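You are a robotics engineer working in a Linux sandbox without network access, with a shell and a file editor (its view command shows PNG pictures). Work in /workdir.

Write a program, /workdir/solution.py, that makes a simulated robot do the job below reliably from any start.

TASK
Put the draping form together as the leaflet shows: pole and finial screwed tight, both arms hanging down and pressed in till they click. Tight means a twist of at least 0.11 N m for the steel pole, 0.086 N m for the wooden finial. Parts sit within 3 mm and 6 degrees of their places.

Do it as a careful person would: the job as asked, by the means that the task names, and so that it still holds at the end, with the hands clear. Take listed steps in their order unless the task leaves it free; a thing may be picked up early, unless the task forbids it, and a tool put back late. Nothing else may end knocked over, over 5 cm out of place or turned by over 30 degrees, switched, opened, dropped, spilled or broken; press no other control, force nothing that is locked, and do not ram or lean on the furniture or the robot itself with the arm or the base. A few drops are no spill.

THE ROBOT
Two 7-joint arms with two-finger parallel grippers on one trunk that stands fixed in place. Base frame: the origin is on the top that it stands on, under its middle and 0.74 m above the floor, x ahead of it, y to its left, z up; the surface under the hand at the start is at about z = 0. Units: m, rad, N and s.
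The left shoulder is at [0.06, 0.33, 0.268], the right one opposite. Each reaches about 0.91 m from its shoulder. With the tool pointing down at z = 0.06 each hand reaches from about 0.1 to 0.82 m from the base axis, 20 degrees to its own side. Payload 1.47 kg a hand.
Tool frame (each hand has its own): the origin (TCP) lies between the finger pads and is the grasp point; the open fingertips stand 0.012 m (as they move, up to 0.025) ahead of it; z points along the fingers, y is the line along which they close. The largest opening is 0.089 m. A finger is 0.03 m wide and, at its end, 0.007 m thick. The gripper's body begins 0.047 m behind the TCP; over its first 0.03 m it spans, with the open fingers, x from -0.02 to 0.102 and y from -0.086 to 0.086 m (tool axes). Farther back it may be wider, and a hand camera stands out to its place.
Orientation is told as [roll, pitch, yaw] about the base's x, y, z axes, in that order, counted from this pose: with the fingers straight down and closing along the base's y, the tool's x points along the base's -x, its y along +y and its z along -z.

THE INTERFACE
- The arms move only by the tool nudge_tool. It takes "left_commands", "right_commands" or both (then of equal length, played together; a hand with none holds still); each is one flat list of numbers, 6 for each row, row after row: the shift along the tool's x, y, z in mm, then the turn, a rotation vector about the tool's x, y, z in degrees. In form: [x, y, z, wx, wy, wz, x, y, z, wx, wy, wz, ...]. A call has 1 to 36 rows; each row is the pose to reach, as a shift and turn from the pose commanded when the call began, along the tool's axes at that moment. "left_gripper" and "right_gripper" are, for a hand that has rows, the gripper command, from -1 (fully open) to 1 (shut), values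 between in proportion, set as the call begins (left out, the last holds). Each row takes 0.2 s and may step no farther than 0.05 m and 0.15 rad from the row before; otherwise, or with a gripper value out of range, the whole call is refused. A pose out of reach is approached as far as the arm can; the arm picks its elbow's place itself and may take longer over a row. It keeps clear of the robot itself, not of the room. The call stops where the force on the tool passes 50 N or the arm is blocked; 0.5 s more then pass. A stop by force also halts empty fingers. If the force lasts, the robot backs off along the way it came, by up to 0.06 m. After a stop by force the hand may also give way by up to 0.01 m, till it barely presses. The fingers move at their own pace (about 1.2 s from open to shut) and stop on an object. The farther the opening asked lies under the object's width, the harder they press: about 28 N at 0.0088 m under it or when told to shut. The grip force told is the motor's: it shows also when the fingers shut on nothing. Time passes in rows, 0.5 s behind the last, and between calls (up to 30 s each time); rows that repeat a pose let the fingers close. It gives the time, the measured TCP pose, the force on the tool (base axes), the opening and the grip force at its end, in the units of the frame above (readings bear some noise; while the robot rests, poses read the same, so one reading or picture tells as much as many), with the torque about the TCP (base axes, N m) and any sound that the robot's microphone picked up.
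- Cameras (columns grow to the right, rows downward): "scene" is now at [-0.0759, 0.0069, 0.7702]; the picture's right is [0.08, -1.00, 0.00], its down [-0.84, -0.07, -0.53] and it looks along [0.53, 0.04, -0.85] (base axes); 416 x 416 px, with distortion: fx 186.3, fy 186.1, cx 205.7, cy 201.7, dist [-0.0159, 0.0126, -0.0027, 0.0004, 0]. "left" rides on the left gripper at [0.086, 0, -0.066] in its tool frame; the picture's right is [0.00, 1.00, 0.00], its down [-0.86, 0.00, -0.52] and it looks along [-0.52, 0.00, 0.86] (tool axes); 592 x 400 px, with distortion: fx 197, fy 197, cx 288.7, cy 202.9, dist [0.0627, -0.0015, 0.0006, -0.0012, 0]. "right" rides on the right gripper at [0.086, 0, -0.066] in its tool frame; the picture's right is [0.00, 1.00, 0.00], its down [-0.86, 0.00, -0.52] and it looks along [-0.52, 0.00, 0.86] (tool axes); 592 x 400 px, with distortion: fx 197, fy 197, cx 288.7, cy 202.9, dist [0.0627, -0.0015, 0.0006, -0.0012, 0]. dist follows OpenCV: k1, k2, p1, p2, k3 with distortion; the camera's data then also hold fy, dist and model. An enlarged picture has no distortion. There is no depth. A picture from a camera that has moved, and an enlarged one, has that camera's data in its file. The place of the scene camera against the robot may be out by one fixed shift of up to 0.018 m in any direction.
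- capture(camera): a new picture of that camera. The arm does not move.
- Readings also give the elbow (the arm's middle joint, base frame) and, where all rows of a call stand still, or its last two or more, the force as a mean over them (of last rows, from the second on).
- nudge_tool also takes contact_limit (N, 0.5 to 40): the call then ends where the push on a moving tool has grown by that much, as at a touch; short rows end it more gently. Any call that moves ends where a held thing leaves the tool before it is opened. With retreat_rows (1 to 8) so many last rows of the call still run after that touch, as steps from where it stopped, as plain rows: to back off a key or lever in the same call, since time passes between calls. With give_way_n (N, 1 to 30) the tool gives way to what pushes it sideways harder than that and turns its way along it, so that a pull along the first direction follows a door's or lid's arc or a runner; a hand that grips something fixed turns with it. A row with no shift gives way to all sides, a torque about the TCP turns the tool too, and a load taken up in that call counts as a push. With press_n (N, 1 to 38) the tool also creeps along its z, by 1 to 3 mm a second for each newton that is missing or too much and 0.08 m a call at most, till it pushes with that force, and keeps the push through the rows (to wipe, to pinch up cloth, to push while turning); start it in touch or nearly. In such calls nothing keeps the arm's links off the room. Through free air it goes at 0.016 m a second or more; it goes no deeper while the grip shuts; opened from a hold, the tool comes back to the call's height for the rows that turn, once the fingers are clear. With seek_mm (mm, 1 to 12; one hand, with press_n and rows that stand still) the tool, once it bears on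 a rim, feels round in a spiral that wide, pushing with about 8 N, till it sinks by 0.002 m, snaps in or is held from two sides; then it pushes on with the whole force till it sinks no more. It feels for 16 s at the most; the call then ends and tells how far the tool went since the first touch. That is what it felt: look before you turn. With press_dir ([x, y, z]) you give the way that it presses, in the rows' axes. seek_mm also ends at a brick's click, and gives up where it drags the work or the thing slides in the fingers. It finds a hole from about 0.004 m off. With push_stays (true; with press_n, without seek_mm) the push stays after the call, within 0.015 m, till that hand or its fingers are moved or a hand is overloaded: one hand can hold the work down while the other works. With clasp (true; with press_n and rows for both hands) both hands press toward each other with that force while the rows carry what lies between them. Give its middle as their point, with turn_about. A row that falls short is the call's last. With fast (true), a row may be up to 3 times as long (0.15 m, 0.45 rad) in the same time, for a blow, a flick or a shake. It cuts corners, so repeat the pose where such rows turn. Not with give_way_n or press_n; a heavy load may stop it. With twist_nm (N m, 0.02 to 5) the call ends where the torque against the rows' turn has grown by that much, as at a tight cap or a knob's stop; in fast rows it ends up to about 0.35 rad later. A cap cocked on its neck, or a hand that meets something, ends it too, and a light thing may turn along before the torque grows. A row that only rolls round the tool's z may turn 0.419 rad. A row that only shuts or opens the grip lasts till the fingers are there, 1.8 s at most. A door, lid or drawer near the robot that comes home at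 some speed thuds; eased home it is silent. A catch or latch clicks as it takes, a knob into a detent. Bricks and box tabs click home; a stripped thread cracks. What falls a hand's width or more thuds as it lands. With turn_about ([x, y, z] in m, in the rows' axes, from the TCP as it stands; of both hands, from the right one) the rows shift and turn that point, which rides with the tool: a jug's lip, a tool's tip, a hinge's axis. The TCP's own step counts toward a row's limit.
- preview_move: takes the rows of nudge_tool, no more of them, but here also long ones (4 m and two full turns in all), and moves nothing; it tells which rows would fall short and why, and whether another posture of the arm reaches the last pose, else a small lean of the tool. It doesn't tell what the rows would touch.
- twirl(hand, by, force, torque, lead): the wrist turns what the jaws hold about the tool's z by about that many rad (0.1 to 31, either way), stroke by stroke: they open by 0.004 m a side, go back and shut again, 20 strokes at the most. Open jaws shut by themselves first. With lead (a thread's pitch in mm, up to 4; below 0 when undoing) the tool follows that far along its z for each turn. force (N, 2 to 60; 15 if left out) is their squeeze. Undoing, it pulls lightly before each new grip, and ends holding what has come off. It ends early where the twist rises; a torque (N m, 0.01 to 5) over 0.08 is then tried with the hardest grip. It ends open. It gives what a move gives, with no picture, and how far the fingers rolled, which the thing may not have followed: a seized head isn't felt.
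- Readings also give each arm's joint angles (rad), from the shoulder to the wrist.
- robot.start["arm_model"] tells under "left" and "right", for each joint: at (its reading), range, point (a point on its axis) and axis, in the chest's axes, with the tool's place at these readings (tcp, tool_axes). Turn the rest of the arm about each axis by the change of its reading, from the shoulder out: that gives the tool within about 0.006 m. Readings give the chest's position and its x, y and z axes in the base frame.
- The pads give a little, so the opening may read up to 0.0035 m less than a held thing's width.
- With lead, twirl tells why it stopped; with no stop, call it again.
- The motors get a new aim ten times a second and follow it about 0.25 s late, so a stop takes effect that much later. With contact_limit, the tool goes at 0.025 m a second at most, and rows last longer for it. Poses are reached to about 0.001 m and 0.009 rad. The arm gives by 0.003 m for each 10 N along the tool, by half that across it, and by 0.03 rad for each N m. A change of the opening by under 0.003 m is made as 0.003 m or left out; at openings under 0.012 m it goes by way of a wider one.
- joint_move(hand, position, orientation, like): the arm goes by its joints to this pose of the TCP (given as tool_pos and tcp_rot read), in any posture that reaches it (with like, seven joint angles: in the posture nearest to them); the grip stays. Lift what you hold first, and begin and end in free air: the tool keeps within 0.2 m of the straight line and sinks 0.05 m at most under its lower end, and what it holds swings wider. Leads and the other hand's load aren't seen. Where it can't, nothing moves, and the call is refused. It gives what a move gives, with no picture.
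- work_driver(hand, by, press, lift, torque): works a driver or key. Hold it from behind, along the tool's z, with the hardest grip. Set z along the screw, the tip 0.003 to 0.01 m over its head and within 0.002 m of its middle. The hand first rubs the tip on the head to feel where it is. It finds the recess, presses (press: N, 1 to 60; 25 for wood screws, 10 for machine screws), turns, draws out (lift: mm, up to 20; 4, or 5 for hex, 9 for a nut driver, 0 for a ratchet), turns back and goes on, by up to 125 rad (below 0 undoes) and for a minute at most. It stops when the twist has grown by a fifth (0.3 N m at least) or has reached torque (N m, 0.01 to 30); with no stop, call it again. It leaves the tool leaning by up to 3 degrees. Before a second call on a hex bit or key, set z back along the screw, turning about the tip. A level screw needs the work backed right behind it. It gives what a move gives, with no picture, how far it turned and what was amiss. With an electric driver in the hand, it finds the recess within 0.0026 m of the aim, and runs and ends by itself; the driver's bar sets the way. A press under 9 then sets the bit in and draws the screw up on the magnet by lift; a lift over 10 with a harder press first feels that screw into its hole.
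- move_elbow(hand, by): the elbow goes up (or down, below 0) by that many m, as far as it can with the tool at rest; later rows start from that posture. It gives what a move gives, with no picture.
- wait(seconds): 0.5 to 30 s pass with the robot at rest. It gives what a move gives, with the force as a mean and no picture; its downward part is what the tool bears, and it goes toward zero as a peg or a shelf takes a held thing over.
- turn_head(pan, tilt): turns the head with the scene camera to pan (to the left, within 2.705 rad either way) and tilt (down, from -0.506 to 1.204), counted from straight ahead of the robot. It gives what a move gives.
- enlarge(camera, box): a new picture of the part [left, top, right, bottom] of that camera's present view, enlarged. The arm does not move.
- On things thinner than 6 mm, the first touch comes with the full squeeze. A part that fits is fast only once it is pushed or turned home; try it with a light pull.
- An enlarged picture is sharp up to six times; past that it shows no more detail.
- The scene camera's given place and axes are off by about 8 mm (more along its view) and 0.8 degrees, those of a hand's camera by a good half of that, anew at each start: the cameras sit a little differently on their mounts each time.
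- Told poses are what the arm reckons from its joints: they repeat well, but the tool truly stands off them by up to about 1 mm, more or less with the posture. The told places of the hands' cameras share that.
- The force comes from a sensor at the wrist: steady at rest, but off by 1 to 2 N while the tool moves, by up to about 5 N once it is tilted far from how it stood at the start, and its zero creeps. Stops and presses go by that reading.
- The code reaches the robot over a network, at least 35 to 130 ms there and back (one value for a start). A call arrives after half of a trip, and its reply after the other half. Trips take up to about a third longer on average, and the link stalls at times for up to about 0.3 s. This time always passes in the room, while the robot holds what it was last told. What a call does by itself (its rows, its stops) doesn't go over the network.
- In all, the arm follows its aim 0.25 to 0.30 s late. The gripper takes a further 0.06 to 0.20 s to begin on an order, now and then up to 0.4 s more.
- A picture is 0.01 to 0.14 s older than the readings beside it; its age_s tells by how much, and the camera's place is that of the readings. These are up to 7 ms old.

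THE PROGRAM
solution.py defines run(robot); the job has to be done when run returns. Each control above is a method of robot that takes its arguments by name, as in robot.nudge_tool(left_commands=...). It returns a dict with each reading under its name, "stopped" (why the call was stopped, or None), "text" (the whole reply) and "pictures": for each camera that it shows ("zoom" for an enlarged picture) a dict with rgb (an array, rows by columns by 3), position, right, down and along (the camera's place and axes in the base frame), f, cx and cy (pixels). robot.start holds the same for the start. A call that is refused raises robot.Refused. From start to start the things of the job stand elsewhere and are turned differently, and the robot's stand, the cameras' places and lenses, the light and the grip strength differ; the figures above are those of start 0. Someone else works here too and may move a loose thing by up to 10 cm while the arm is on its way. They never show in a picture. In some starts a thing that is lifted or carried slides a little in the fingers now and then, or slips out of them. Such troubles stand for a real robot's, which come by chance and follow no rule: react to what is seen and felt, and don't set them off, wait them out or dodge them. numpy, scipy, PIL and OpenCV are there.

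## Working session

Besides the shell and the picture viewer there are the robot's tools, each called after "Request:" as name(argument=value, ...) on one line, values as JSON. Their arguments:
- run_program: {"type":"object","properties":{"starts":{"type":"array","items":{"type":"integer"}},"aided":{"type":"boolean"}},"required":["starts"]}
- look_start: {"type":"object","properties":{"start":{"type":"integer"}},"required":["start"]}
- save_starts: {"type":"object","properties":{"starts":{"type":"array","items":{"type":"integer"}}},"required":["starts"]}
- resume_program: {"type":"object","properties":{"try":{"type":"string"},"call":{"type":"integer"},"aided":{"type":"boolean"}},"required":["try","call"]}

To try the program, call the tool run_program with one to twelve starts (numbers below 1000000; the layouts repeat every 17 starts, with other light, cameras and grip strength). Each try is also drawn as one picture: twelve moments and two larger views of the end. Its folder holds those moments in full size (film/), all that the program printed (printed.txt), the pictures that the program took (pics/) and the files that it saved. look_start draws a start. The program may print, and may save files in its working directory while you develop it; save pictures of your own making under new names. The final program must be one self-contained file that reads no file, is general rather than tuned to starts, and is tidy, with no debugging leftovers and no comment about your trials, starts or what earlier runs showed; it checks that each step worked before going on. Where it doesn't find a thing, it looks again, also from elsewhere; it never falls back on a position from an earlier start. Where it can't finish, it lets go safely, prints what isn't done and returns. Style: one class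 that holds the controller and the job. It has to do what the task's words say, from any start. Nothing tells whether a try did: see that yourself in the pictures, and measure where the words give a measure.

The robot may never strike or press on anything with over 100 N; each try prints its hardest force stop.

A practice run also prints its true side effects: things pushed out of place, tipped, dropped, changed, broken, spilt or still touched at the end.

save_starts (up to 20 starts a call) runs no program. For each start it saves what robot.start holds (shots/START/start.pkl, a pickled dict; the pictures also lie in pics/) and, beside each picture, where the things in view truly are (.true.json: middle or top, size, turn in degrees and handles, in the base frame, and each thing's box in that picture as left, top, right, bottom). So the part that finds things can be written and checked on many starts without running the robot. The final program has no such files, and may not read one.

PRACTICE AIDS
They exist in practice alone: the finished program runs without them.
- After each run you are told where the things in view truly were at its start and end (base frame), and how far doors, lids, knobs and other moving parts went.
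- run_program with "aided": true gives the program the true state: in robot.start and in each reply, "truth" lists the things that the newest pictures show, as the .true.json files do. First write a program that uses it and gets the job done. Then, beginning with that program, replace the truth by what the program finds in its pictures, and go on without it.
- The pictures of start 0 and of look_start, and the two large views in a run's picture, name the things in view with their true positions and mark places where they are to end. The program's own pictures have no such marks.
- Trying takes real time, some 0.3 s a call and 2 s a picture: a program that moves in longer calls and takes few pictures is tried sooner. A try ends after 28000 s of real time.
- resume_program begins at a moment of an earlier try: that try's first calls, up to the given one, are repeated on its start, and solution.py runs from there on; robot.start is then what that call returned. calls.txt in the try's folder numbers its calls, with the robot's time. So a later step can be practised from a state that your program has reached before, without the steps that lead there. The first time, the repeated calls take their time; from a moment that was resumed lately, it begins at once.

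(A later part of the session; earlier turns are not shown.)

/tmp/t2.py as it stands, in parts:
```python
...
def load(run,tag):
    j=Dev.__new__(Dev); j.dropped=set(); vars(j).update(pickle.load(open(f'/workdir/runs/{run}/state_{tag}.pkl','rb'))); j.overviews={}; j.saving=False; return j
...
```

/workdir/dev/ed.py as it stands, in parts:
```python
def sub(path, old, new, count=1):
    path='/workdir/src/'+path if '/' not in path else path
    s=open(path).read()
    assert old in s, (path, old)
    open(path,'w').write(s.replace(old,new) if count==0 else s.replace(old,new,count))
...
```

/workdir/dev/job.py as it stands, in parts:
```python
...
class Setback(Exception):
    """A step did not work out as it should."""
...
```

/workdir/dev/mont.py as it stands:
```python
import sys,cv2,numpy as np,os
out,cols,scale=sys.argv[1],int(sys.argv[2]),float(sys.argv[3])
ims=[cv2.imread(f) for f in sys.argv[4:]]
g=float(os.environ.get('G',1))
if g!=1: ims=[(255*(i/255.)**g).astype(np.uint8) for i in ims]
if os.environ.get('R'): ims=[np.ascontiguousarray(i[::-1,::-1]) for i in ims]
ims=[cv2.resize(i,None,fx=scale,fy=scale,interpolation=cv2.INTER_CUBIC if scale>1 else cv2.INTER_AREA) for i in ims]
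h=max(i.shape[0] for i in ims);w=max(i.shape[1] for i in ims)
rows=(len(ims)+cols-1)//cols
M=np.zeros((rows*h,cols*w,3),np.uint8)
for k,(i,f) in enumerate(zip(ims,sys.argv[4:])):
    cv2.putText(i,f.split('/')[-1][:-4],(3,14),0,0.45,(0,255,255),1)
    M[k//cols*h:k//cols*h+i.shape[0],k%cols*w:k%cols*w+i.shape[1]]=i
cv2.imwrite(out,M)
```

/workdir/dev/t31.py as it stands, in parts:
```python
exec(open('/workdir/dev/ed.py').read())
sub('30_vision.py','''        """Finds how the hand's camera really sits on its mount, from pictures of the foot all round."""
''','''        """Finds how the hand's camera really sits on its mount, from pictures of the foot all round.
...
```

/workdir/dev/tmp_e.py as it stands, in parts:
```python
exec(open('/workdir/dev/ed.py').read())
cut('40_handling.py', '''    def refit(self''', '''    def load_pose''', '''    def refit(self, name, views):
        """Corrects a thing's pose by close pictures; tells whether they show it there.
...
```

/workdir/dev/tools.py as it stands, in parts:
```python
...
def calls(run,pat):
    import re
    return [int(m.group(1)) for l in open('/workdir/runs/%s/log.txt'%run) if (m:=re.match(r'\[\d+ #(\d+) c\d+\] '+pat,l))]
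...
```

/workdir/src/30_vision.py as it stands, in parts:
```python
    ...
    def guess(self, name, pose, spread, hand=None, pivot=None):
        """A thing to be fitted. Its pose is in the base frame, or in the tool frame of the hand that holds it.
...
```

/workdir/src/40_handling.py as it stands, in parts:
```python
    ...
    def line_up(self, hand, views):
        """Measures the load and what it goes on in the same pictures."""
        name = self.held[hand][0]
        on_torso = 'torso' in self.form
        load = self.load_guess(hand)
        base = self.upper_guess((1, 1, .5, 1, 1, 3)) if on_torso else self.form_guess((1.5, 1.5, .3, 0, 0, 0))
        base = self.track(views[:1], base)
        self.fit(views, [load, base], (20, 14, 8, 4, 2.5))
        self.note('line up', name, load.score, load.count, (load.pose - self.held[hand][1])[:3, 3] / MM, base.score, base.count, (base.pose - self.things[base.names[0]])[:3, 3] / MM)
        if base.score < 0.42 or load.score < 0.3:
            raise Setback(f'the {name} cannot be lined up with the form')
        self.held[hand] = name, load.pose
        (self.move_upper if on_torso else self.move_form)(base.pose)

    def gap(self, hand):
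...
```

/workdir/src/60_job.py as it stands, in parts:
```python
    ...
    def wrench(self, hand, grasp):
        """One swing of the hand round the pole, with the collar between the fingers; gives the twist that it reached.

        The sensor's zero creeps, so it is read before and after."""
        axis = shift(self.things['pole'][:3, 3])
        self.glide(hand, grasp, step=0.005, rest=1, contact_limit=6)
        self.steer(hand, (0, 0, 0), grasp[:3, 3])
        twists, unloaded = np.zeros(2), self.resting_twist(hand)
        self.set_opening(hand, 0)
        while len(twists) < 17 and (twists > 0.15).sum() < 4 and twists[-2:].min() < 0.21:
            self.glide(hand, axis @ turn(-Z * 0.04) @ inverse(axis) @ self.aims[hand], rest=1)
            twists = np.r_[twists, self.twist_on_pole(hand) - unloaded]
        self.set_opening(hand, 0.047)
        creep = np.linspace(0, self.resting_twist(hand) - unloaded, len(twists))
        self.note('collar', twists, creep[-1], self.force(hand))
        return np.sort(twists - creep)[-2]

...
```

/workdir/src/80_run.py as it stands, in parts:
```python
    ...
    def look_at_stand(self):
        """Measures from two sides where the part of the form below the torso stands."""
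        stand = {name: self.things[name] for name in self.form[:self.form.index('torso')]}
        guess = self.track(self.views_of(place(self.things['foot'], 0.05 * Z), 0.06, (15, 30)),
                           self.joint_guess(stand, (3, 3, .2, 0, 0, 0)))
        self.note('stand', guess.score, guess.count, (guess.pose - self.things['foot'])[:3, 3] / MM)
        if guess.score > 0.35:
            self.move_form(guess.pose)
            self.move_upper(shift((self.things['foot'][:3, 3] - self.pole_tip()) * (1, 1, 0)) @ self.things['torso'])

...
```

```bash
cd /workdir && sed -n '126,136p;194,300p' runs/070_start131/log.txt | cut -c1-240
```

```text
[532 #230 c54] twirl None 1.606 [0.1459 0.1626 0.2244] [3.02 1.57 -2.48 2.74 0.70 1.89 -1.74] 0.0168 [0.4 0.5 0.4]
[549 #232 c54] twirl the twist at the wrist rose to the torque asked for 0.367 [0.1468 0.1643 0.2239] [2.69 1.81 -2.48 2.70 0.78 2.15 -0.91] 0.016 [0.6 0.4 0.6]
[553 #236 c54] form 0.8452 341 [-0.55 -1.00 -0.01]
[553 #236 c54] MARK step2
[553 #236 c55]   best left 48 48 1.967 [-0.06 -0.64 -0.47 1.69 -0.31 2.02 -1.37]
[562 #243 c56] refresh 0.8694 96 [1.15 0.57 0.01] []
[564 #244 c58]   best left 96 18 1.258 [0.81 0.16 -0.19 2.38 0.29 1.49 0.17]
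[572 #248 c58] form 0.8308 272 [0.1203 0.325 0.0204]
[594 #269 c58] collar [0 0 0.1255 0.1652 0.1033 0.0595 0.0347 0.04 0.1657 0.2303 0.2207] 0.0827 [0.6 -0.2 -0.2]
[595 #270 c58] MARK step3
[595 #270 c58]   best left 48 48 0.7754 [-0.93 -0.51 -0.05 1.71 -0.03 1.95 -0.20]
[750 #377 c93] MARK step6
[750 #381 c93] refresh 0.8416 290 [2.12 1.80 0.01] []
[750 #381 c94]   best right 416 236 2.988 [0.42 0.06 0.13 1.63 0.24 1.59 -2.09]
[758 #384 c96]   best right 416 245 5.051 [0.31 0.01 -0.05 1.80 0.24 1.40 1.27]
[768 #390 c98] inspected torso [0.8549 0.764 0.5004 0.5262 0.858 0.7669 0.5492 0.523 0] 0.8385 [0.4361 -0.0492 -0.0003] [0 0 1]
[768 #390 c98] tilt torso 0
[768 #390 c98]   option torso right inf
[768 #390 c98]   option torso left 2.782
[768 #390 c99]   option torso right 2.558
[768 #390 c99]   option torso right 2.843
[772 #391 c99]   best right 24 24 0.578 [0.30 0.03 0.09 1.79 0.51 1.48 1.23]
[775 #394 c99] close look torso 0.7215 0.7215 196 [-0.2835 0.716 -0.0121]
[777 #396 c99] close look torso 0.8022 0.7918 435 [0.7006 -0.7717 -0.0518]
[784 #402 c99] closed torso 0.0347 27.8 [-0.40 -0.80 1.60]
[787 #404 c100] load torso 0.7819 246 [0.4764 0.2843 0.1598] [-0.1261 0.0898 -0.0622]
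[787 #404 c100] MARK torso_taken
[787 #404 c100]   best left 48 35 2.115 [0.73 -0.81 -0.57 1.66 -0.49 2.15 -0.76]
[790 #405 c100]   best right 24 10 0.9104 [0.45 -0.15 0.67 1.47 0.51 1.47 2.20]
[794 #409 c101] load torso 0.7832 244 [0.3237 0.0894 -0.1183] [0.0315 0.0069 0.0282]
[795 #412 c101] tracked 0.008 0 0.5 [3.93 6.87 -0.00]
[795 #412 c102] tracked 0.016 0 0 [-8.00 13.86 0.00]
[795 #412 c103] tracked 0.024 0 0 [-12.00 20.78 0.00]
[795 #412 c104] line up torso 0.7174 640 [-0.7525 0.1433 -0.1233] 0 0 [0 0 0]
[795 #412 c104] SETBACK the torso the torso cannot be lined up with the form 
[795 #412 c104] MARK setback_7_0
[795 #412 c104]   best right 48 21 1.801 [0.28 -0.15 -0.70 1.34 -0.23 2.42 -0.25]
[802 #414 c104] STRAYED None [0.33 0.05 -0.30 1.24 0.35 2.29 0.68] [-0.03 0.04 0.08 1.24 0.34 2.29 0.70]
[806 #420 c105] refresh 0.8517 297 [1.99 1.76 0.01] []
[806 #420 c105]   best right 24 11 1.371 [1.44 -0.00 -0.27 1.33 0.48 1.59 2.01]
[814 #425 c105] load torso 0.7429 243 [0.92 1.32 5.56] [0.2717 0.0665 0.5037]
[816 #429 c106] tracked 0.008 0 0.6479 [-6.95 -4.01 0.00]
[816 #429 c107] line up torso 0.6395 657 [2.22 -0.33 0.67] 0.4824 7 [-6.28 -3.59 -0.01]
[820 #433 c108] tracked 0.008 0 1 [-0.05 7.92 -0.00]
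[820 #433 c108] line up torso 0.6379 659 [-0.0695 0.2265 -0.1078] 0.7368 19 [-0.36 7.69 -0.00]
[825 #435 c108] lowered torso True 63.23 [0.4 -0.4 0.2] [0 0] [-0.2955 0.3162]
[831 #441 c108] lowered torso True 63.03 [0.1 -0.1 0.5] [2.07 -0.76] [1.90 -0.99]
[834 #444 c108] lowered torso True 63.03 [-0.5 0.1 0.9] [-2.07 0.76] [-2.48 1.00]
[838 #448 c108] lowered torso True 63.13 [0 -0.4 0.9] [1.69 1.41] [1.80 1.21]
[842 #452 c108] lowered torso True 63.04 [0.1 -0.3 0.8] [-1.69 -1.41] [-2.18 -1.44]
[846 #456 c108] lowered torso True 63.23 [0 -0.1 0.7] [-0.38 2.17] [-0.60 1.91]
[852 #462 c108] lowered torso True 63.04 [0.00 -0.10 1.30] [0.38 -2.17] [-0.26 -2.02]
[852 #462 c108] SETBACK the torso the torso did not go down on to its seat 
[852 #462 c108] MARK setback_7_1
[854 #463 c109]   best right 72 51 0.2418 [0.80 0.09 -0.00 1.74 0.51 1.49 1.19]
[860 #467 c109] load torso 0.7608 252 [1.03 -0.18 -1.82] [-0.0604 0.3059 -0.2322]
[863 #469 c109] set down torso -0.2864 [-0.6 0.3 -0.6] [-0.0026 0.0051 1]
[866 #472 c110] close look torso 0.7116 0.7116 207 [0.81 1.50 -0.01]
[866 #472 c110]   best right 48 24 1.663 [-0.20 -0.54 -0.26 1.70 -0.14 1.96 0.30]
[870 #478 c110] refresh 0.8616 304 [8.48 -2.36 0.02] []
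[870 #478 c111]   best left 432 306 2.998 [1.03 -0.61 -0.26 2.30 0.05 1.23 -0.78]
[874 #481 c113]   best left 432 305 4.936 [0.58 -0.66 -0.25 2.40 0.09 1.37 1.67]
[882 #485 c115] inspected torso [0.9165 0.8705 0.6263 0.6061 0.8882 0.9091 0.784 0.8256 0] 0.9009 [0.2994 0.0877 -0.0001] [0 0 1]
[882 #485 c115] tilt torso 0
[882 #485 c116]   option torso left 2.296
[882 #485 c116]   option torso right inf
[882 #485 c116]   option torso left 2.663
[882 #485 c116]   option torso left 2.871
[886 #486 c116]   best left 24 24 0.7141 [0.58 -0.48 0.17 2.22 0.08 1.40 1.74]
[888 #489 c117] close look torso 0.6298 0.6298 361 [0.3599 0.254 -0.0606]
[890 #491 c117] close look torso 0.6531 0.6163 713 [0.017 0.0791 -0.1101]
[895 #494 c118] closed torso 0.0384 27.5 [0.30 -0.10 1.10]
[898 #496 c118] load torso 0.819 280 [-0.6778 -0.6392 0.0886] [0.0072 -0.1668 0.0288]
[898 #496 c118] MARK torso_taken
[898 #496 c118]   best left 24 24 1.56 [0.89 -0.70 0.07 1.75 0.05 2.10 1.75]
[902 #500 c119] load torso 0.8038 277 [-0.2153 0.134 0.2094] [-0.0267 0.0162 0.0225]
[906 #506 c121] line up torso 0.6002 559 [-0.085 0.0152 -0.7453] 0.756 843 [-2.97 -3.05 0.08]
[911 #510 c123] line up torso 0.647 556 [0.1929 0.1896 -0.7892] 0.7439 817 [0.1346 0.0243 0.0951]
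[920 #515 c123] lowered torso False 49.56 [0.2 0.4 0.1] [0 0] [0.3049 0.0619]
[922 #516 c123] lowered torso False 29.46 [0.3 0.1 0] [0 0] [-0.1951 -0.0381]
[925 #517 c123] lowered torso False 9.362 [0.1 0.2 0.1] [0 0] [0.0049 -0.0381]
[926 #518 c123] lowered torso True 1.662 [0.1 0.1 0.1] [0 0] [0.1049 0.3619]
[929 #520 c123] MARK step7
[929 #520 c123]   best left 48 40 1.553 [0.54 -0.73 -0.55 1.67 -0.41 2.08 2.26]
[931 #525 c124] refresh 0.808 247 [3.42 3.38 0.04] []
[931 #525 c124]   best right 420 246 2.253 [0.17 0.15 0.85 2.31 -0.06 0.97 0.28]
[937 #529 c125]   best right 420 255 3.278 [0.35 -0.25 0.74 2.64 0.28 0.72 -2.54]
[943 #533 c126] inspected plate [0.7591 0.2386 0.7632 0.3616 0] 0.7596 [0.2325 -0.0236 -0.0004] [0.00 0.00 1.00]
[943 #533 c126] tilt plate 0
[943 #533 c127]   option plate right 4.742
[946 #534 c127]   best right 24 24 1.243 [0.88 -0.18 0.18 2.64 0.05 0.68 -2.38]
[948 #537 c127] close look plate 0.7128 0.7128 327 [-0.1748 -0.3314 0.0702]
[950 #539 c127] close look plate 0.6069 0.531 631 [-0.0147 0.1153 0.0701]
[954 #542 c128] closed plate 0.0336 27.5 [0.80 1.50 2.50]
[956 #544 c128] load plate 0.7043 229 [-1.39 0.42 0.73] [-0.06 -1.72 0.00]
[956 #544 c128] MARK plate_taken
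[956 #544 c128]   best right 24 23 2.978 [1.32 0.28 0.11 0.90 -0.03 1.93 -0.14]
[964 #549 c129] load plate 0.7248 224 [-0.2601 -0.7368 -0.2523] [0.1802 0.3262 0.0136]
[968 #554 c129] line up plate 0.7763 208 [-0.393 -0.0422 0.5171] 0.742 562 [1.56 0.85 -0.75]
[973 #560 c130] line up plate 0.8055 284 [0.0256 0.245 -0.279] 0.7263 449 [0.3437 -0.1269 0.1174]
[977 #562 c130] lowered plate False 0.5382 [0.1 -0.2 -0.3] [0 0] [-0.0868 -0.3052]
[978 #563 c130] lowered plate True 0.5367 [-0.10 -0.50 3.20] [0 0] [-0.1866 -0.4781]
[981 #565 c130] MARK step8
[981 #565 c130]   best right 48 24 1.835 [-0.19 -0.54 -0.27 1.70 -0.15 1.96 -0.48]
[986 #571 c130] refresh 0.8281 276 [2.19 4.77 0.05] []
[986 #571 c131]   best left 426 248 2.157 [0.80 0.06 -0.12 2.30 -0.32 0.92 2.20]
[991 #575 c132]   best left 426 256 3.865 [0.75 0.08 -0.04 2.29 -0.27 0.89 -0.94]
[998 #579 c134] inspected finial [0.9929 0.3642 0.3855 0.4067 0.9929 0.5461 0.423 0.486 0] 0.9907 [0.4138 0.1226 -0.0007] [0.00 0.00 1.00]
[998 #579 c134] tilt finial 0
[998 #579 c134]   option finial left 2.712
[998 #579 c134]   option finial right 5.338
[1001 #580 c134]   best left 24 23 1.045 [0.72 -0.01 -0.19 2.43 -0.00 0.72 -1.04]
[1004 #583 c134] close look finial 0.9931 0.9931 145 [0.0789 -0.0491 0.1439]
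[1005 #585 c134] close look finial 0.7017 0.3919 307 [-0.3776 -0.2342 0.0814]
[1005 #585 c135] freer look finial 0.7054 0.4054 307 [0.0079 0.0073 -0.0163]
[1005 #585 c135] SETBACK the finial the finial is not where it was 
[1005 #585 c135] MARK setback_9_0
[1007 #586 c135]   best left 48 44 1.796 [0.48 -0.86 -0.58 1.65 -0.53 2.19 -1.82]
```

```bash
cd /workdir && for s in 128 129 130 132; do echo "== $s"; python3 - <<EOF
import itertools
L=[l.split() for l in open('runs/068_start$s/calls.txt')]
tw=[i for i,l in enumerate(L) if l[3]=='twirl']
first=[i for i in tw if i<tw[0]+80]
print('twirls',len(first),L[first[0]][:2],L[first[-1]][:2])
seq=L[first[-1]:first[-1]+150]
print(' '.join('%s x%d'%(k,len(list(g))) for k,g in itertools.groupby(l[3] for l in seq)))
EOF
done; ls runs/070_start131 | grep "fit_04[0-3]"; sed -n '/def track/,/def best_roll/p' src/30_vision*
```

```text
== 128
twirls 12 ['176', '257.1'] ['198', '394.5']
twirl x1 nudge_tool x3 enlarge x1 joint_move x2 capture x1 enlarge x3 nudge_tool x1 joint_move x3 nudge_tool x1 enlarge x1 nudge_tool x16 joint_move x3 capture x1 enlarge x3 joint_move x2 nudge_tool x1 enlarge x1 joint_move x2 nudge_tool x1 enlarge x1 nudge_tool x1 joint_move x1 nudge_tool x1 enlarge x1 nudge_tool x1 enlarge x1 nudge_tool x4 enlarge x3 joint_move x2 nudge_tool x1 enlarge x3 nudge_tool x2 enlarge x2 nudge_tool x2 enlarge x2 nudge_tool x5 enlarge x1 nudge_tool x10 joint_move x2 capture x1 enlarge x3 joint_move x2 nudge_tool x1 enlarge x1 joint_move x3 nudge_tool x1 enlarge x1 nudge_tool x1 joint_move x4 nudge_tool x1 enlarge x1 nudge_tool x1 enlarge x1 nudge_tool x4 enlarge x1 joint_move x3 capture x1 enlarge x3 joint_move x2 nudge_tool x1 enlarge x1 joint_move x1 nudge_tool x1 enlarge x1 nudge_tool x1 joint_move x1 nudge_tool x1 enlarge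 x1 nudge_tool x1 enlarge x1 nudge_tool x6 joint_move x2 capture x1 enlarge x1
== 129
twirls 13 ['194', '312.2'] ['218', '498.6']
twirl x1 nudge_tool x3 enlarge x1 joint_move x2 capture x1 enlarge x3 nudge_tool x1 joint_move x3 nudge_tool x1 enlarge x1 nudge_tool x18 joint_move x3 capture x1 enlarge x3 joint_move x3 nudge_tool x1 enlarge x1 joint_move x2 nudge_tool x1 enlarge x1 nudge_tool x1 joint_move x1 nudge_tool x1 enlarge x1 nudge_tool x1 enlarge x1 nudge_tool x4 enlarge x3 joint_move x2 nudge_tool x1 enlarge x3 nudge_tool x3 enlarge x2 nudge_tool x4 enlarge x2 nudge_tool x6 enlarge x1 nudge_tool x10 joint_move x2 capture x1 enlarge x3 joint_move x1 nudge_tool x1 enlarge x1 joint_move x2 nudge_tool x1 enlarge x1 nudge_tool x1 joint_move x4 nudge_tool x1 enlarge x1 nudge_tool x1 enlarge x1 nudge_tool x4 enlarge x1 joint_move x1 nudge_tool x1 enlarge x1 nudge_tool x1 enlarge x2 nudge_tool x2 enlarge x2 nudge_tool x8 joint_move x2 capture x1 enlarge x3 capture x1
== 130
twirls 12 ['210', '298.1'] ['232', '434.0']
twirl x1 nudge_tool x3 enlarge x1 joint_move x2 capture x1 enlarge x6 nudge_tool x1 joint_move x4 nudge_tool x1 enlarge x1 nudge_tool x21 joint_move x3 capture x1 enlarge x6 joint_move x2 nudge_tool x1 enlarge x1 joint_move x2 nudge_tool x1 enlarge x1 nudge_tool x1 joint_move x2 nudge_tool x1 enlarge x1 nudge_tool x1 enlarge x1 nudge_tool x4 enlarge x1 joint_move x2 nudge_tool x1 enlarge x1 nudge_tool x4 enlarge x2 nudge_tool x1 enlarge x2 nudge_tool x8 enlarge x1 nudge_tool x12 joint_move x2 capture x1 enlarge x6 joint_move x1 nudge_tool x1 enlarge x1 joint_move x4 nudge_tool x1 enlarge x1 nudge_tool x1 joint_move x4 nudge_tool x1 enlarge x1 nudge_tool x1 enlarge x1 nudge_tool x7 enlarge x1 joint_move x2 nudge_tool x1 enlarge x1 nudge_tool x3 enlarge x2
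== 132
twirls 12 ['220', '305.8'] ['242', '440.1']
twirl x1 nudge_tool x3 enlarge x1 joint_move x2 capture x1 enlarge x6 nudge_tool x1 joint_move x7 nudge_tool x1 enlarge x1 nudge_tool x19 joint_move x4 capture x1 enlarge x6 joint_move x5 nudge_tool x1 enlarge x1 joint_move x2 nudge_tool x1 enlarge x1 nudge_tool x1 joint_move x1 nudge_tool x1 enlarge x1 nudge_tool x1 enlarge x1 nudge_tool x4 enlarge x1 joint_move x5 nudge_tool x1 enlarge x1 nudge_tool x1 enlarge x2 nudge_tool x1 enlarge x2 nudge_tool x5 enlarge x1 nudge_tool x9 joint_move x3 capture x1 enlarge x6 joint_move x1 nudge_tool x1 enlarge x1 joint_move x2 nudge_tool x1 enlarge x1 nudge_tool x1 joint_move x1 nudge_tool x1 enlarge x1 nudge_tool x1 enlarge x1 nudge_tool x4 enlarge x1 joint_move x2 nudge_tool x1 enlarge x1 nudge_tool x3 enlarge x2 nudge_tool x2 enlarge x2 nudge_tool x5
fit_0404_131_b.jpg
fit_0409_132_b.jpg
fit_0412_133_0.jpg
fit_0412_134_b.jpg
fit_0412_135_b.jpg
fit_0412_136_b.jpg
fit_0412_137_0.jpg
fit_0412_137_1.jpg
fit_0420_138_0.jpg
fit_0425_139_b.jpg
fit_0429_140_0.jpg
fit_0429_141_b.jpg
fit_0429_142_0.jpg
fit_0429_142_1.jpg
fit_0433_143_0.jpg
fit_0433_144_b.jpg
fit_0433_145_0.jpg
fit_0433_145_1.jpg
    def track(self, views, guess):
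        """Fits a guess; where that fails, the thing may have been pushed aside, so places all round are tried too."""
        start, reaches = dict(vars(guess)), (30, 20, 14, 8, 4, 2.5)
        self.fit(views, [guess], reaches)
        for way in (0.008, 0.016, 0.024):
            if guess.score < 0.55:
                moves = [shift(way * heading(angle)) for angle in AROUND[::2]]
                rival = self.best_fit(views, [
                    SimpleNamespace(**{**start, 'pose': move @ start['pose'], 'pivot': move @ start['pivot']})
                    for move in moves], reaches)
                self.note('tracked', way, guess.score, rival.score, (rival.pose - start['pose'])[:3, 3] / MM)
                guess = rival if rival.score > max(guess.score + 0.1, 0.5) else guess
        return guess

    @staticmethod
    def support(guess):
        return guess.credit * guess.count * (guess.score - 0.35)

    def best_roll(self, views, guess, lead):
```

```bash
cd /workdir && python3 dev/mont.py /tmp/a.png 2 1.0 $(ls runs/070_start131/fit_0412_*_[01].jpg | tail -2) $(ls runs/070_start131/fit_0433_*_[01].jpg | tail -2)
```

```text
(no output)
```

View /tmp/a.png

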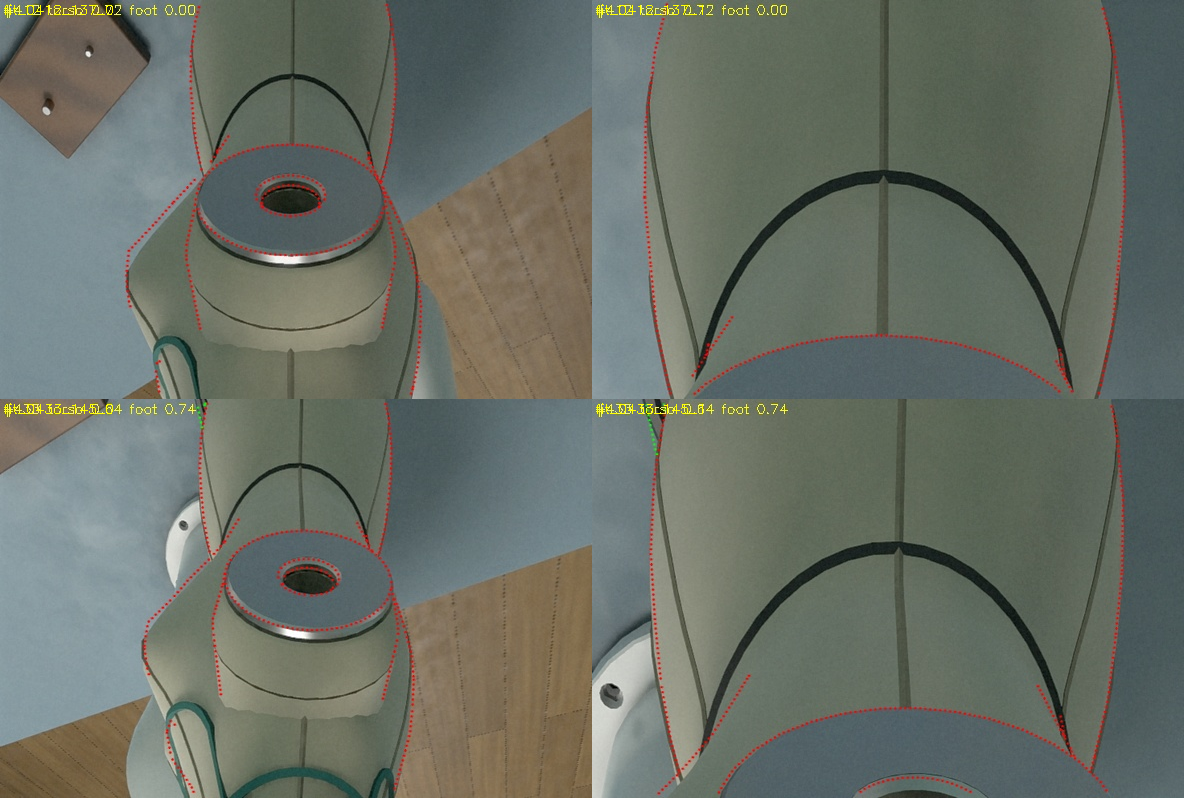

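```bash
cd /workdir && cat > dev/t32.py <<'EOF'
exec(open('/workdir/dev/ed.py').read())
sub('30_vision.py','''            if guess.score < 0.55:
                moves''','''            if guess.score < 0.55 and guess.count > GLIMPSE:
                moves''')
sub('30_vision.py','guess = rival if rival.score > max(guess.score + 0.1, 0.5) else guess','guess = rival if rival.score > max(guess.score + 0.1, 0.5) and rival.count > GLIMPSE else guess')
sub('40_handling.py','''        """Measures the load and what it goes on in the same pictures."""''','''        """Measures the load and what it goes on in the same pictures; what the load hides stays as it was last seen."""''')
sub('40_handling.py','''        if base.score < 0.42 or load.score < 0.3:
            raise Setback(f'the {name} cannot be lined up with the form')
        self.held[hand] = name, load.pose
        (self.move_upper if on_torso else self.move_form)(base.pose)
''','''        if (base.score < 0.42 and base.count > GLIMPSE) or load.score < 0.3:
            raise Setback(f'the {name} cannot be lined up with the form')
        self.held[hand] = name, load.pose
        if base.count > GLIMPSE:
            (self.move_upper if on_torso else self.move_form)(base.pose)
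''')
EOF
python3 - < dev/t32.py; cat src/00_head*; grep -h "line up" runs/0[4-7]*/log.txt | awk '{print $6, $(NF-3)}' | sort | awk '{n[$1]++; if(!($1 in m)||$2+0<m[$1])m[$1]=$2+0} END{for(k in n)print k,n[k],m[k]}'; grep "collar" runs/0[3-7]*/log.txt | grep -v SETB | cut -c6-220 | tail -45
```

```text
"""Puts the draping form together: pole, pincushion, cage, torso, neck plate, finial and both arms."""
from types import SimpleNamespace

import cv2
import numpy as np
from scipy import ndimage
from scipy.spatial.transform import Rotation

HANDS = ('left', 'right')
OTHER = {'left': 'right', 'right': 'left'}
X, Y, Z = np.eye(3)
DEG = np.pi / 180
MM = 1e-3
FULL_OPENING = 0.089
PLAY = 0.012


# Poses are 4 x 4 matrices; lengths are in metres and angles in radians.

def unit(vector):
    vector = np.asarray(vector, float)
    return vector / np.maximum(np.linalg.norm(vector, axis=-1, keepdims=True), 1e-12)


def shift(*offset):
    pose = np.eye(4)
    pose[:3, 3] = offset[0] if len(offset) == 1 else offset
    return pose


def turn(rotation_vector):
    pose = np.eye(4)
    pose[:3, :3] = Rotation.from_rotvec(np.array(rotation_vector, float)).as_matrix()
    return pose


def frame(origin, z_axis, y_hint):
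    """The pose with this origin and z axis whose y axis lies nearest to the hint."""
    pose = shift(origin)
    pose[:3, 2] = unit(z_axis)
    pose[:3, 0] = unit(np.cross(y_hint, pose[:3, 2]))
    pose[:3, 1] = np.cross(pose[:3, 2], pose[:3, 0])
    return pose


def inverse(pose):
    return np.linalg.inv(pose)


def place(pose, points):
    return np.asarray(points, float) @ pose[:3, :3].T + pose[:3, 3]


def rotation_vector(pose):
    return Rotation.from_matrix(pose[..., :3, :3]).as_rotvec()


def heading(angle):
    return np.array([np.cos(angle), np.sin(angle), 0.0])


def bearing(vector):
    return float(np.arctan2(vector[1], vector[0]))


def roll_pitch_yaw(pose):
    yaw = bearing(pose[:3, 0])
    rest = turn(-Z * yaw) @ pose
    return [bearing((rest[1, 1], -rest[1, 2])), bearing((rest[0, 0], -rest[2, 0])), yaw]


def angle_between(first, second):
    return float(np.arccos(np.clip(unit(first) @ unit(second), -1, 1)))


def blend(first, second, share):
    """The pose that share of the straight way from the first pose to the second."""
    step = inverse(first) @ second
    return first @ shift(step[:3, 3] * share) @ turn(rotation_vector(step) * share)


def cylinder(low, high, radius, pose=np.eye(4)):
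    """A solid for collision checks: its pose, half sizes and the rounding of its upright edges."""
    return pose @ shift(0, 0, (low + high) / 2), (0, 0, (high - low) / 2), radius


def box(low, high, pose=np.eye(4)):
    low, high = np.array(low, float), np.array(high, float)
    return pose @ shift((low + high) / 2), tuple((high - low) / 2), 0


def fingertip_reach(opening):
    """How far the fingertips stand ahead of the TCP; they swing forward as they close."""
    return 0.012 + 0.055 * (np.sqrt(1 - ((opening / 2 - 0.009) / 0.055) ** 2) - 0.764)


FINGERS_DOWN = np.diag([-1.0, 1.0, -1.0, 1.0])
HAND_CAMERA = frame((0.086, 0, -0.066), (-0.5183, 0, 0.8552), (-0.8552, 0, -0.5183))

# The right arm as balls (link, x, y, z, radius), stretched upward and counted from its shoulder.
ARM_BALLS = np.array([
    (0, 0, 0, -.24, .064), (0, 0, 0, -.16, .052), (1, 0, 0, -.08, .052), (1, 0, 0, 0, .06), (1, 0, .05, 0, .055),
    (2, 0, .097, 0, .058), (2, 0, .097, .06, .052), (2, 0, .095, .125, .056), (2, 0, .05, .135, .048),
    (2, 0, 0, .15, .052), (3, .005, 0, .22, .05), (3, .0525, 0, .293, .058), (4, .0525, -.075, .293, .056),
    (4, .015, -.08, .345, .05), (4, -.025, -.07, .39, .053), (4, -.025, 0, .41, .052), (5, -.025, 0, .47, .048),
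    (5, -.025, -.005, .525, .048), (5, -.025, -.05, .575, .041), (5, -.025, -.06, .6355, .042),
    (6, -.025, 0, .6355, .047), (6, -.065, 0, .655, .05), (6, -.101, 0, .635, .047), (6, -.101, 0, .69, .045)])

# The gripper's body, camera and fittings as balls (x, y, z, radius) in the tool frame.
HAND_BALLS = np.array(
    [(0, y, -.067, .027) for y in (-.028, 0, .028)] + [(0, y, -.098, .033) for y in (-.022, .022)]
    + [(0, y, -.132, .038) for y in (-.014, .014)] + [(0, y, -.165, .04) for y in (-.012, .012)]
    + [(.091, 0, -.08, .019), (.07, 0, -.096, .011), (.05, 0, -.11, .012)]
    + [(-.044, y, z, .015) for y in (-.008, .008) for z in (-.088, -.107)])

# The post that carries the head.
POST = [cylinder(0, .09, .055), box((-.16, -.036, .08), (.062, .036, .11)),
        box((-.018, -.018, 0), (.018, .018, .66), shift(0, 0, .1) @ turn(-Y * 13.5 * DEG)),
        box((-.22, -.08, .68), (-.04, .08, .86))]


0.8198 1 0.9031
0.7914 2 0.0031
0.7634 1 0.8
0.746 1 -0.2995
0.7345 1 -0.08
0.7106 1 -0.0059
0.6297 1 0.507
finial 37 558
0.8583 1 -0.0595
0.8082 1 0.8667
0.7892 1 0.6726
0.7797 1 0.7735
0.7671 1 -0.5915
0.7346 1 0.1905
0.7143 1 -0.03
0.6511 1 0.0993
0.6086 1 0.1628
pole 40 481
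0.7943 1 0.3495
0.7866 1 1
0.7501 1 0.51
0.7442 1 0.0953
0.6868 1 -0.0081
0.6715 1 -0.29
0.6155 1 -0.4822
0.826 1 -0.2165
0.8202 1 0.6291
0.7876 1 0.0962
0.7172 1 0.0983
0.6716 1 0.8784
0.6666 1 0.0713
0.836 1 -0.1394
0.8 1 0.6587
0.7927 1 0.3814
0.7358 1 0.1458
0.7299 1 -0.0946
plate 36 376
0.8407 1 -0.2806
0.8095 1 0.2707
0.7657 1 0.1903
0.7097 1 0.0003
0.7021 1 -0.0285
0.6686 1 -0.0485
0.6253 1 -0.2959
0.6208 1 0.041
ring 66 164
0.7098 1 -0.31
torso 43 0
0.8427 1 1.06
0.8409 1 0.2974
0.8359 1 0.5727
0.7975 1 -0.292
0.789 1 -0.4974
0.6995 1 -0.0248
0.6774 1 0.426
0.8252 1 0.0382
0.7967 1 -0.1026
0.7304 1 -0.1806
0.6527 1 0.712
0.6518 1 -0.015
0.8542 1 0.1157
0.7842 1 -0.084
0.6835 1 0.003
0.6808 1 -0.8368
0.674 1 0.2893
0.5286 1 0.1083
cage 41 131
0.8448 1 1.24
0.8006 1 0.5267
0.734 1 0.3497
0.7324 1 -0.3847
0.7121 1 0.0836
0.693 1 0.4048
0.5373 1 -0.1849
0.771 1 -0.1659
0.7614 1 -0.0664
0.7257 1 0.5782
0.708 1 0.13
0.7027 1 0.1103
0.6837 1 0.0557
0.8911 1 0.7407
0.8274 1 0.6855
0.8197 1 0.0328
0.7904 1 0.3601
0.7615 1 -0.448
0.76 1 -0.6305
0.7565 1 0.3287
034_start86/log.txt:[520 #312 c85] collar 43 [0 0 0.1803 0.1533] [0.3 -0.4 0.1]
034_start91/log.txt:[370 #217 c53] collar 40 [0 0 0.034 0.0344 0.1809 0.1988] [2.40 1.40 1.70]
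037_start108/log.txt:[510 #307 c66] collar 36 [0 0 0.1575 0.137 0.159 0.2121] [0.00 -2.10 -0.80]
037_start85/log.txt:[426 #217 c143] collar 19 [0 0 0.092 0.1229 0.1503 0.0806 0.0516 0.0301 0.0212 -0.049 -0.1026 -0.0514 0.1443 0.1246 0.119 0.147 0.1543] [-1.00 2.30 -0.20]
037_start88/log.txt:[426 #239 c101] collar 27 [0 0 -0.0806 0.0494 0.1417 0.2014 0.1849] [-0.60 3.40 0.10]
037_start89/log.txt:[299 #162 c60] collar 45 [0 0 0.1638 0.1357 0.1542 0.1484 0.1847 0.1535] [-1.90 2.90 0.30]
037_start90/log.txt:[457 #283 c63] collar 36 [0 0 0.2209 0.1796] [-0.1 -0.8 0.4]
037_start94/log.txt:[463 #238 c497] collar 24 [0 0 0.1536 0.1846] [0.8 -0.3 0.8]
041_start87/log.txt:[418 #247 c49] collar 35 [0 0 0.1346 0.1383 0.1829 0.2018] [-0.30 -2.70 1.60]
041_start92/log.txt:[424 #228 c85] collar 24 [0 0 0.01 0.0448 0.0364 0.1025 0.2035 0.2037] [0.4 -0.6 -0.7]
041_start93/log.txt:[348 #190 c50] collar 95 [0 0 0.1166 0.0907 0.1185 0.1417 0.0548 0.0688 0.0441 0.1584 0.2204] [-1.80 0.10 -1.30]
041_start95/log.txt:[407 #231 c51] collar 30 [0 0 0.1487 0.1723 0.1271 0.2176 0.2056] [-4.00 2.00 -0.20]
041_start96/log.txt:[453 #277 c68] collar 35 [0 0 0.0971 0.1561 0.1745] [-0.20 1.10 -0.60]
041_start97/log.txt:[442 #231 c173] collar 33 [0 0 0.1112 0.0688 0.048 0.0222 0.0224 0.0033 0.0747 0.1402 0.1542 0.1433 0.1688 0.1985] [-0.30 -3.30 0.30]
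045_start100/log.txt:[456 #239 c47] collar 32 [0 0 0.126 0.1839 0.214] [-4.10 0.00 2.00]
045_start101/log.txt:[456 #245 c56] collar 32 [0 0 0.1063 0.1138 0.0836 0.1538 0.162] [-0.6 0.2 -0.4]
045_start103/log.txt:[558 #316 c61] collar 10 [0 0 0.1003 0.1102 0.1435 0.1563 0.1325 0.0715 0.0371 0.0262 0.0376 0.061 0.1702 0.1751] [1.20 3.20 -0.10]
045_start112/log.txt:[449 #260 c46] collar 35 [0 0 -0.1024 -0.0859 0.0288 0.0497 0.0607 0.0694 0.0825 0.0576 0.0526 -0.0257 0.1835 0.1546] [0.20 -2.10 -1.20]
045_start98/log.txt:[482 #262 c89] collar 30 [0 0 0.1137 0.1227 0.144 0.1623 0.157] [-3.40 -0.10 1.10]
045_start99/log.txt:[490 #257 c46] collar 45 [0 0 0.0056 0.0103 0.0133 0.1032 0.1677 0.1126 0.1467 0.1807 0.1977] [0.40 -1.00 0.50]
051_start102/log.txt:[459 #248 c62] collar 11 [0 0 -0.0745 -0.0685 0.125 0.1309 0.2139 0.2129] [1.10 1.80 2.70]
051_start104/log.txt:[454 #243 c56] collar 39 [0 0 0.0608 0.0975 0.1167 0.1471 0.1561 0.1677] [-1.40 1.50 -0.30]
051_start105/log.txt:[573 #345 c62] collar 38 [0 0 0.002 0.016 -0.032 0.0171 0.0578 0.14 0.0979 0.0957 0.1183 0.123 0.0216 0.1633 0.229] [-0.5 -0.5 -0.4]
051_start106/log.txt:[412 #211 c67] collar 36 [0 0 0.1413 0.1697 0.1578] [4.00 -1.60 -1.50]
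051_start107/log.txt:[508 #311 c68] collar 37 [0 0 0.0539 0.0479 0.0607 0.0771 0.1059 0.1363 0.1482 0.1182 0.2151 0.1486 0.2762 0.2308] [1.60 0.30 -2.90]
051_start109/log.txt:[351 #178 c37] collar 28 [0 0 0.0445 -0.0237 -0.0057 0.1303 0.1942 0.2013] [1.00 -2.90 -0.40]
065_start125/log.txt:[628 #52 c14] collar [0 0 0.0044 0.0438 0.0151 0.0219 0.0194 -0.0299 0.0133 -0.0238 0.0004 -0.0203 -0.0325 0.0175 0.0583 -0.0005 -0.0147] [3.90 0.20 0.60]
065_start125/log.txt:[652 #73 c14] collar [0 0 0.0209 -0.004 -0.0336 0.0456 0.0453 0.063 0.0332 0.0203 0.0633 0.0348 0.0439 0.0316 0.0579 0.0817 0.0692] [3.90 -0.40 0.20]
065_start125/log.txt:[676 #93 c14] collar [0 0 0.0237 0.0235 0.0449 0.044 0.0407 0.0981 0.0733 0.0675 0.0914 0.0526 0.0738 0.0968 0.0181 -0.0341 -0.0022] [3.50 0.00 0.00]
065_start125/log.txt:[701 #115 c14] collar [0 0 0.0094 0.0183 0.0117 -0.0003 -0.0144 -0.0003 0.0307 0.0065 0.0229 0.018 -0.0023 0.0235 0.0003 -0.0154 0.0197] [3.90 -0.30 -0.30]
065_start125/log.txt:[728 #138 c14] collar [0 0 0.0782 -0.004 0.0141 0.0465 -0.0064 0.0375 -0.0009 0.0295 0.0142 0.0402 0.0039 -0.018 0.0445 0.0385 -0.0464] [3.30 3.10 1.80]
065_start125/log.txt:[755 #161 c15] collar [0 0 0.0215 -0.0117 -0.0029 0.0021 0.0001 -0.01 0.0341 -0.013 -0.0323 -0.0056 0.0108 -0.0319 0.0135 -0.0702 -0.0643] [-0.1 0.6 0]
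065_start125/log.txt:[780 #183 c15] collar [0 0 -0.0229 0.0021 0.0199 0.0228 0.053 0.0501 -0.0021 0.0492 0.0082 -0.0125 0.0383 -0.0339 0.0084 0.0165 -0.0024] [4.00 0.00 0.20]
065_start125/log.txt:[804 #203 c15] collar [0 0 -0.0464 -0.0206 -0.0236 -0.0668 -0.021 -0.0494 -0.0357 -0.0417 0.0024 -0.0003 -0.0472 -0.0553 -0.0185 -0.0355 -0.0394] [3.60 -0.20 0.20]
065_start125/log.txt:[845 #240 c17] collar [0 0 -0.0208 -0.0306 -0.0213 0.0363 -0.02 0.0112 -0.0069 0.0332 0.0331 0.003 -0.01 0.0329 -0.0052 -0.0169 0.024] [3.80 -0.10 -0.40]
065_start125/log.txt:[872 #263 c17] collar [0 0 0.0004 0.044 -0.0247 -0.0065 0.0106 0.0214 -0.0165 0.0172 0.0308 0.0592 0.0226 0.0261 0.0508 0.0271 0.026] [3.90 0.20 0.00]
065_start125/log.txt:[898 #286 c17] collar [0 0 0.0757 0.0893 0.0443 0.0858 0.065 0.0238 0.111 0.0637 0.0941 0.0939 0.0925 0.0465 0.0909 0.0739 0.0595] [4.10 0.30 0.30]
065_start125/log.txt:[921 #306 c18] collar [0 0 -0.0056 -0.0009 -0.0387 0.0149 0.0462 -0.0024 0.0107 -0.0412 -0.0228 0.0021 0.0016 0.0504 -0.0419 -0.0152 0.0031] [3.70 -0.20 0.20]
065_start125/log.txt:[948 #329 c18] collar [0 0 0.0683 -0.0209 -0.0092 0.0591 0.0364 0.0331 0.0494 0.0005 0.0339 0.0596 0.055 0.039 0.0676 0.0258 0.0171] [4.40 -0.20 -0.50]
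065_start125/log.txt:[975 #352 c18] collar [0 0 -0.0019 -0.0178 -0.0628 -0.0111 -0.0534 -0.0412 -0.0301 0.0415 -0.0014 0.006 -0.0251 0.0015 0.0032 -0.0344 -0.0156] [4.30 -0.10 0.40]
065_start125/log.txt:[1001 #375 c18] collar [0 0 0.0013 0.0318 -0.0207 0.0097 0.0126 -0.0273 -0.0395 0.0207 0.0518 0.0098 0.042 0.0579 0.0497 -0.0385 -0.0235] [3.50 0.60 0.20]
065_start125/log.txt:[1024 #395 c18] collar [0 0 -0.0171 -0.0376 0.0202 0.0336 0.0411 0.02 0.019 0.0512 0.0179 0.0244 0.0419 0.017 0.0077 0.0329 -0.0032] [4.30 0.50 0.30]
065_start125/log.txt:[1066 #433 c20] collar [0 0 0.0395 0.0223 0.0712 0.025 0.0028 0.0305 -0.0004 0.0843 0.0572 -0.0055 0.0431 0.0429 0.0569 0.0599 0.0695] [4.40 -0.20 -0.10]
065_start125/log.txt:[1086 #450 c20] collar [0 0 -0.0034 0.0154 0.0316 0.0434 0.0782 0.0739 0.1079 0.128 0.1232 0.1478 0.1668 0.2063] [4.00 -0.70 -0.30]
070_start131/log.txt:[594 #269 c58] collar [0 0 0.1255 0.1652 0.1033 0.0595 0.0347 0.04 0.1657 0.2303 0.2207] 0.0827 [0.6 -0.2 -0.2]
```

```bash
cd /workdir && grep -n "collar\|'foot'\|'pole'" src/07_parts* src/05_shapes*; sed -n '/^GRIPS/,/^}/p' src/07_parts*; sed -n '/^def grip/,/^$/p' src/07_parts* src/05_shapes*
```

```text
src/07_parts.py:65:    'foot': part(
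src/07_parts.py:69:    'pole': part(
src/07_parts.py:120:THINGS = ('foot', 'leaflet', 'torso', 'block', 'pole', 'cage', 'ring', 'finial', 'plate', 'arm 1', 'arm 2')
src/07_parts.py:121:ORDER = ('pole', 'ring', 'cage', 'torso', 'plate', 'finial', 'arm 1', 'arm 2')
src/07_parts.py:122:TOP_HEAVY = ('pole', 'torso')
src/07_parts.py:127:TIPPING = {'finial': (.023, .027, .006), 'pole': (.08, .015, .005), 'ring': (.012, .054, .008), 'plate': (.004, .036, .005),
src/07_parts.py:145:    'pole': [grip(.2053, .010, .038)],
src/07_parts.py:146:    'collar': [grip(.0105, .025, .005, tilt, .009) for tilt in (-42, -52, 60, 72)],
src/07_parts.py:170:THREADS = {'pole': 0.0034, 'finial': 0.006}
src/07_parts.py:173:SEATS = {'pole': ('foot', .030, .0125), 'ring': ('pole', .015, .1903), 'cage': ('pole', .0623, .0808),
src/07_parts.py:174:         'torso': ('pole', .1403, .065), 'plate': ('torso', .2453, .0167), 'finial': ('torso', .2543, .0077)}
GRIPS = {
    'pole': [grip(.2053, .010, .038)],
    'collar': [grip(.0105, .025, .005, tilt, .009) for tilt in (-42, -52, 60, 72)],
    'ring': [grip(.012, .054, .006, -41, .006), grip(.012, .054, .006, 61, .004)],
    'cage': [grip(.0735, .024, .0045, tilt, .008, AROUND[::4]) for tilt in (35, -35, 50)],
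    'torso': [grip(.2453, .034, .022)] + [grip(.235, .034, .010, tilt, .004, penalty=1) for tilt in (30, -30)],
    'plate': [grip(.009, .036, .0075)] + [grip(.0045, .036, .001, tilt, .011, penalty=8) for tilt in (25, -25, 40, -40)],
    'finial': [grip(.023, .027, .015)],
    'stop': [grip(.187, 0, 0, side * tilt, -.015 * (tilt < 90), [np.pi * (side < 0)],
                  at=turn(Z * angle) @ shift(.049, 0, 0))
             for tilt in (50, 70, 90) for side in (1, -1) for angle in AROUND if abs(np.sin(angle)) > 0.7],
    'neck': [grip(.2453 - abs(tilt) * 6e-5, .037, .011, tilt, turns=np.array([-90, 90]) * DEG + skew * DEG,
                  penalty=abs(skew) / 15)
             for tilt in (0, 30, -30, 55, -55, 80, -80) for skew in (0, 15, -15, 30, -30)],
    'shoulder': [grip(-.003, .026, .007, side * tilt, -.005 * np.cos(tilt * DEG), [np.pi * (side < 0)], (90 - tilt) / 20,
                      at=frame((0, 0, -.0129), X, Y)) for tilt in (90, 70, 50) for side in (1, -1)],
    'limb': [grip(0, .023, .008, turns=[0], at=shift(place(LIMB, (0, 0, -.08))))],
}
def grip(height, width, depth, tilt=0, aside=0, turns=AROUND, penalty=0, at=np.eye(4), moves=()):
    """Ways to hold a thing, from all the sides in turns, at a point that lies depth behind the fingertips.
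```

```bash
cd /workdir && cat > dev/t33.py <<'EOF'
exec(open('/workdir/dev/ed.py').read())
sub('00_head.py','''PLAY = 0.012
''','''PLAY = 0.012
GLIMPSE = 60  # An outline with no more visible points than this tells too little of where a thing is.
''')
sub('60_job.py','''        The sensor's zero creeps, so it is read before and after."""''','''        Single readings scatter, so the swing has a least length; the sensor's zero creeps, so it is read twice."""''')
sub('60_job.py','''        while len(twists) < 17 and (twists > 0.15).sum() < 4 and twists[-2:].min() < 0.21:''','''        while len(twists) < (10 if (twists > 0.15).sum() >= 4 else 17) and twists[-2:].min() < 0.24:''')
sub('80_run.py','''        if guess.score > 0.35:
            self.move_form''','''        if guess.score > 0.35 and guess.count > GLIMPSE:
            self.move_form''')
EOF
python3 - < dev/t33.py; grep -h "stand " runs/0[4-7]*/log.txt | awk '{print $6}' | sort -n | head -3; grep -l -i "crack" runs/*/replies.txt | head; python3 dev/final.py && awk 'length>124' solution.py | wc -l; cp solution.py /tmp/final_071.py; grep -n "GLIMPSE" solution.py
```

```text
1270
1297
1302
2771 lines 158378 chars
0
16:GLIMPSE = 60  # An outline with no more visible points than this tells too little of where a thing is.
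1061:            if guess.score < 0.55 and guess.count > GLIMPSE:
1066:                guess = rival if rival.score > max(guess.score + 0.1, 0.5) and rival.count > GLIMPSE else guess
1743:        if (base.score < 0.42 and base.count > GLIMPSE) or load.score < 0.3:
1746:        if base.count > GLIMPSE:
2670:        if guess.score > 0.35 and guess.count > GLIMPSE:
```

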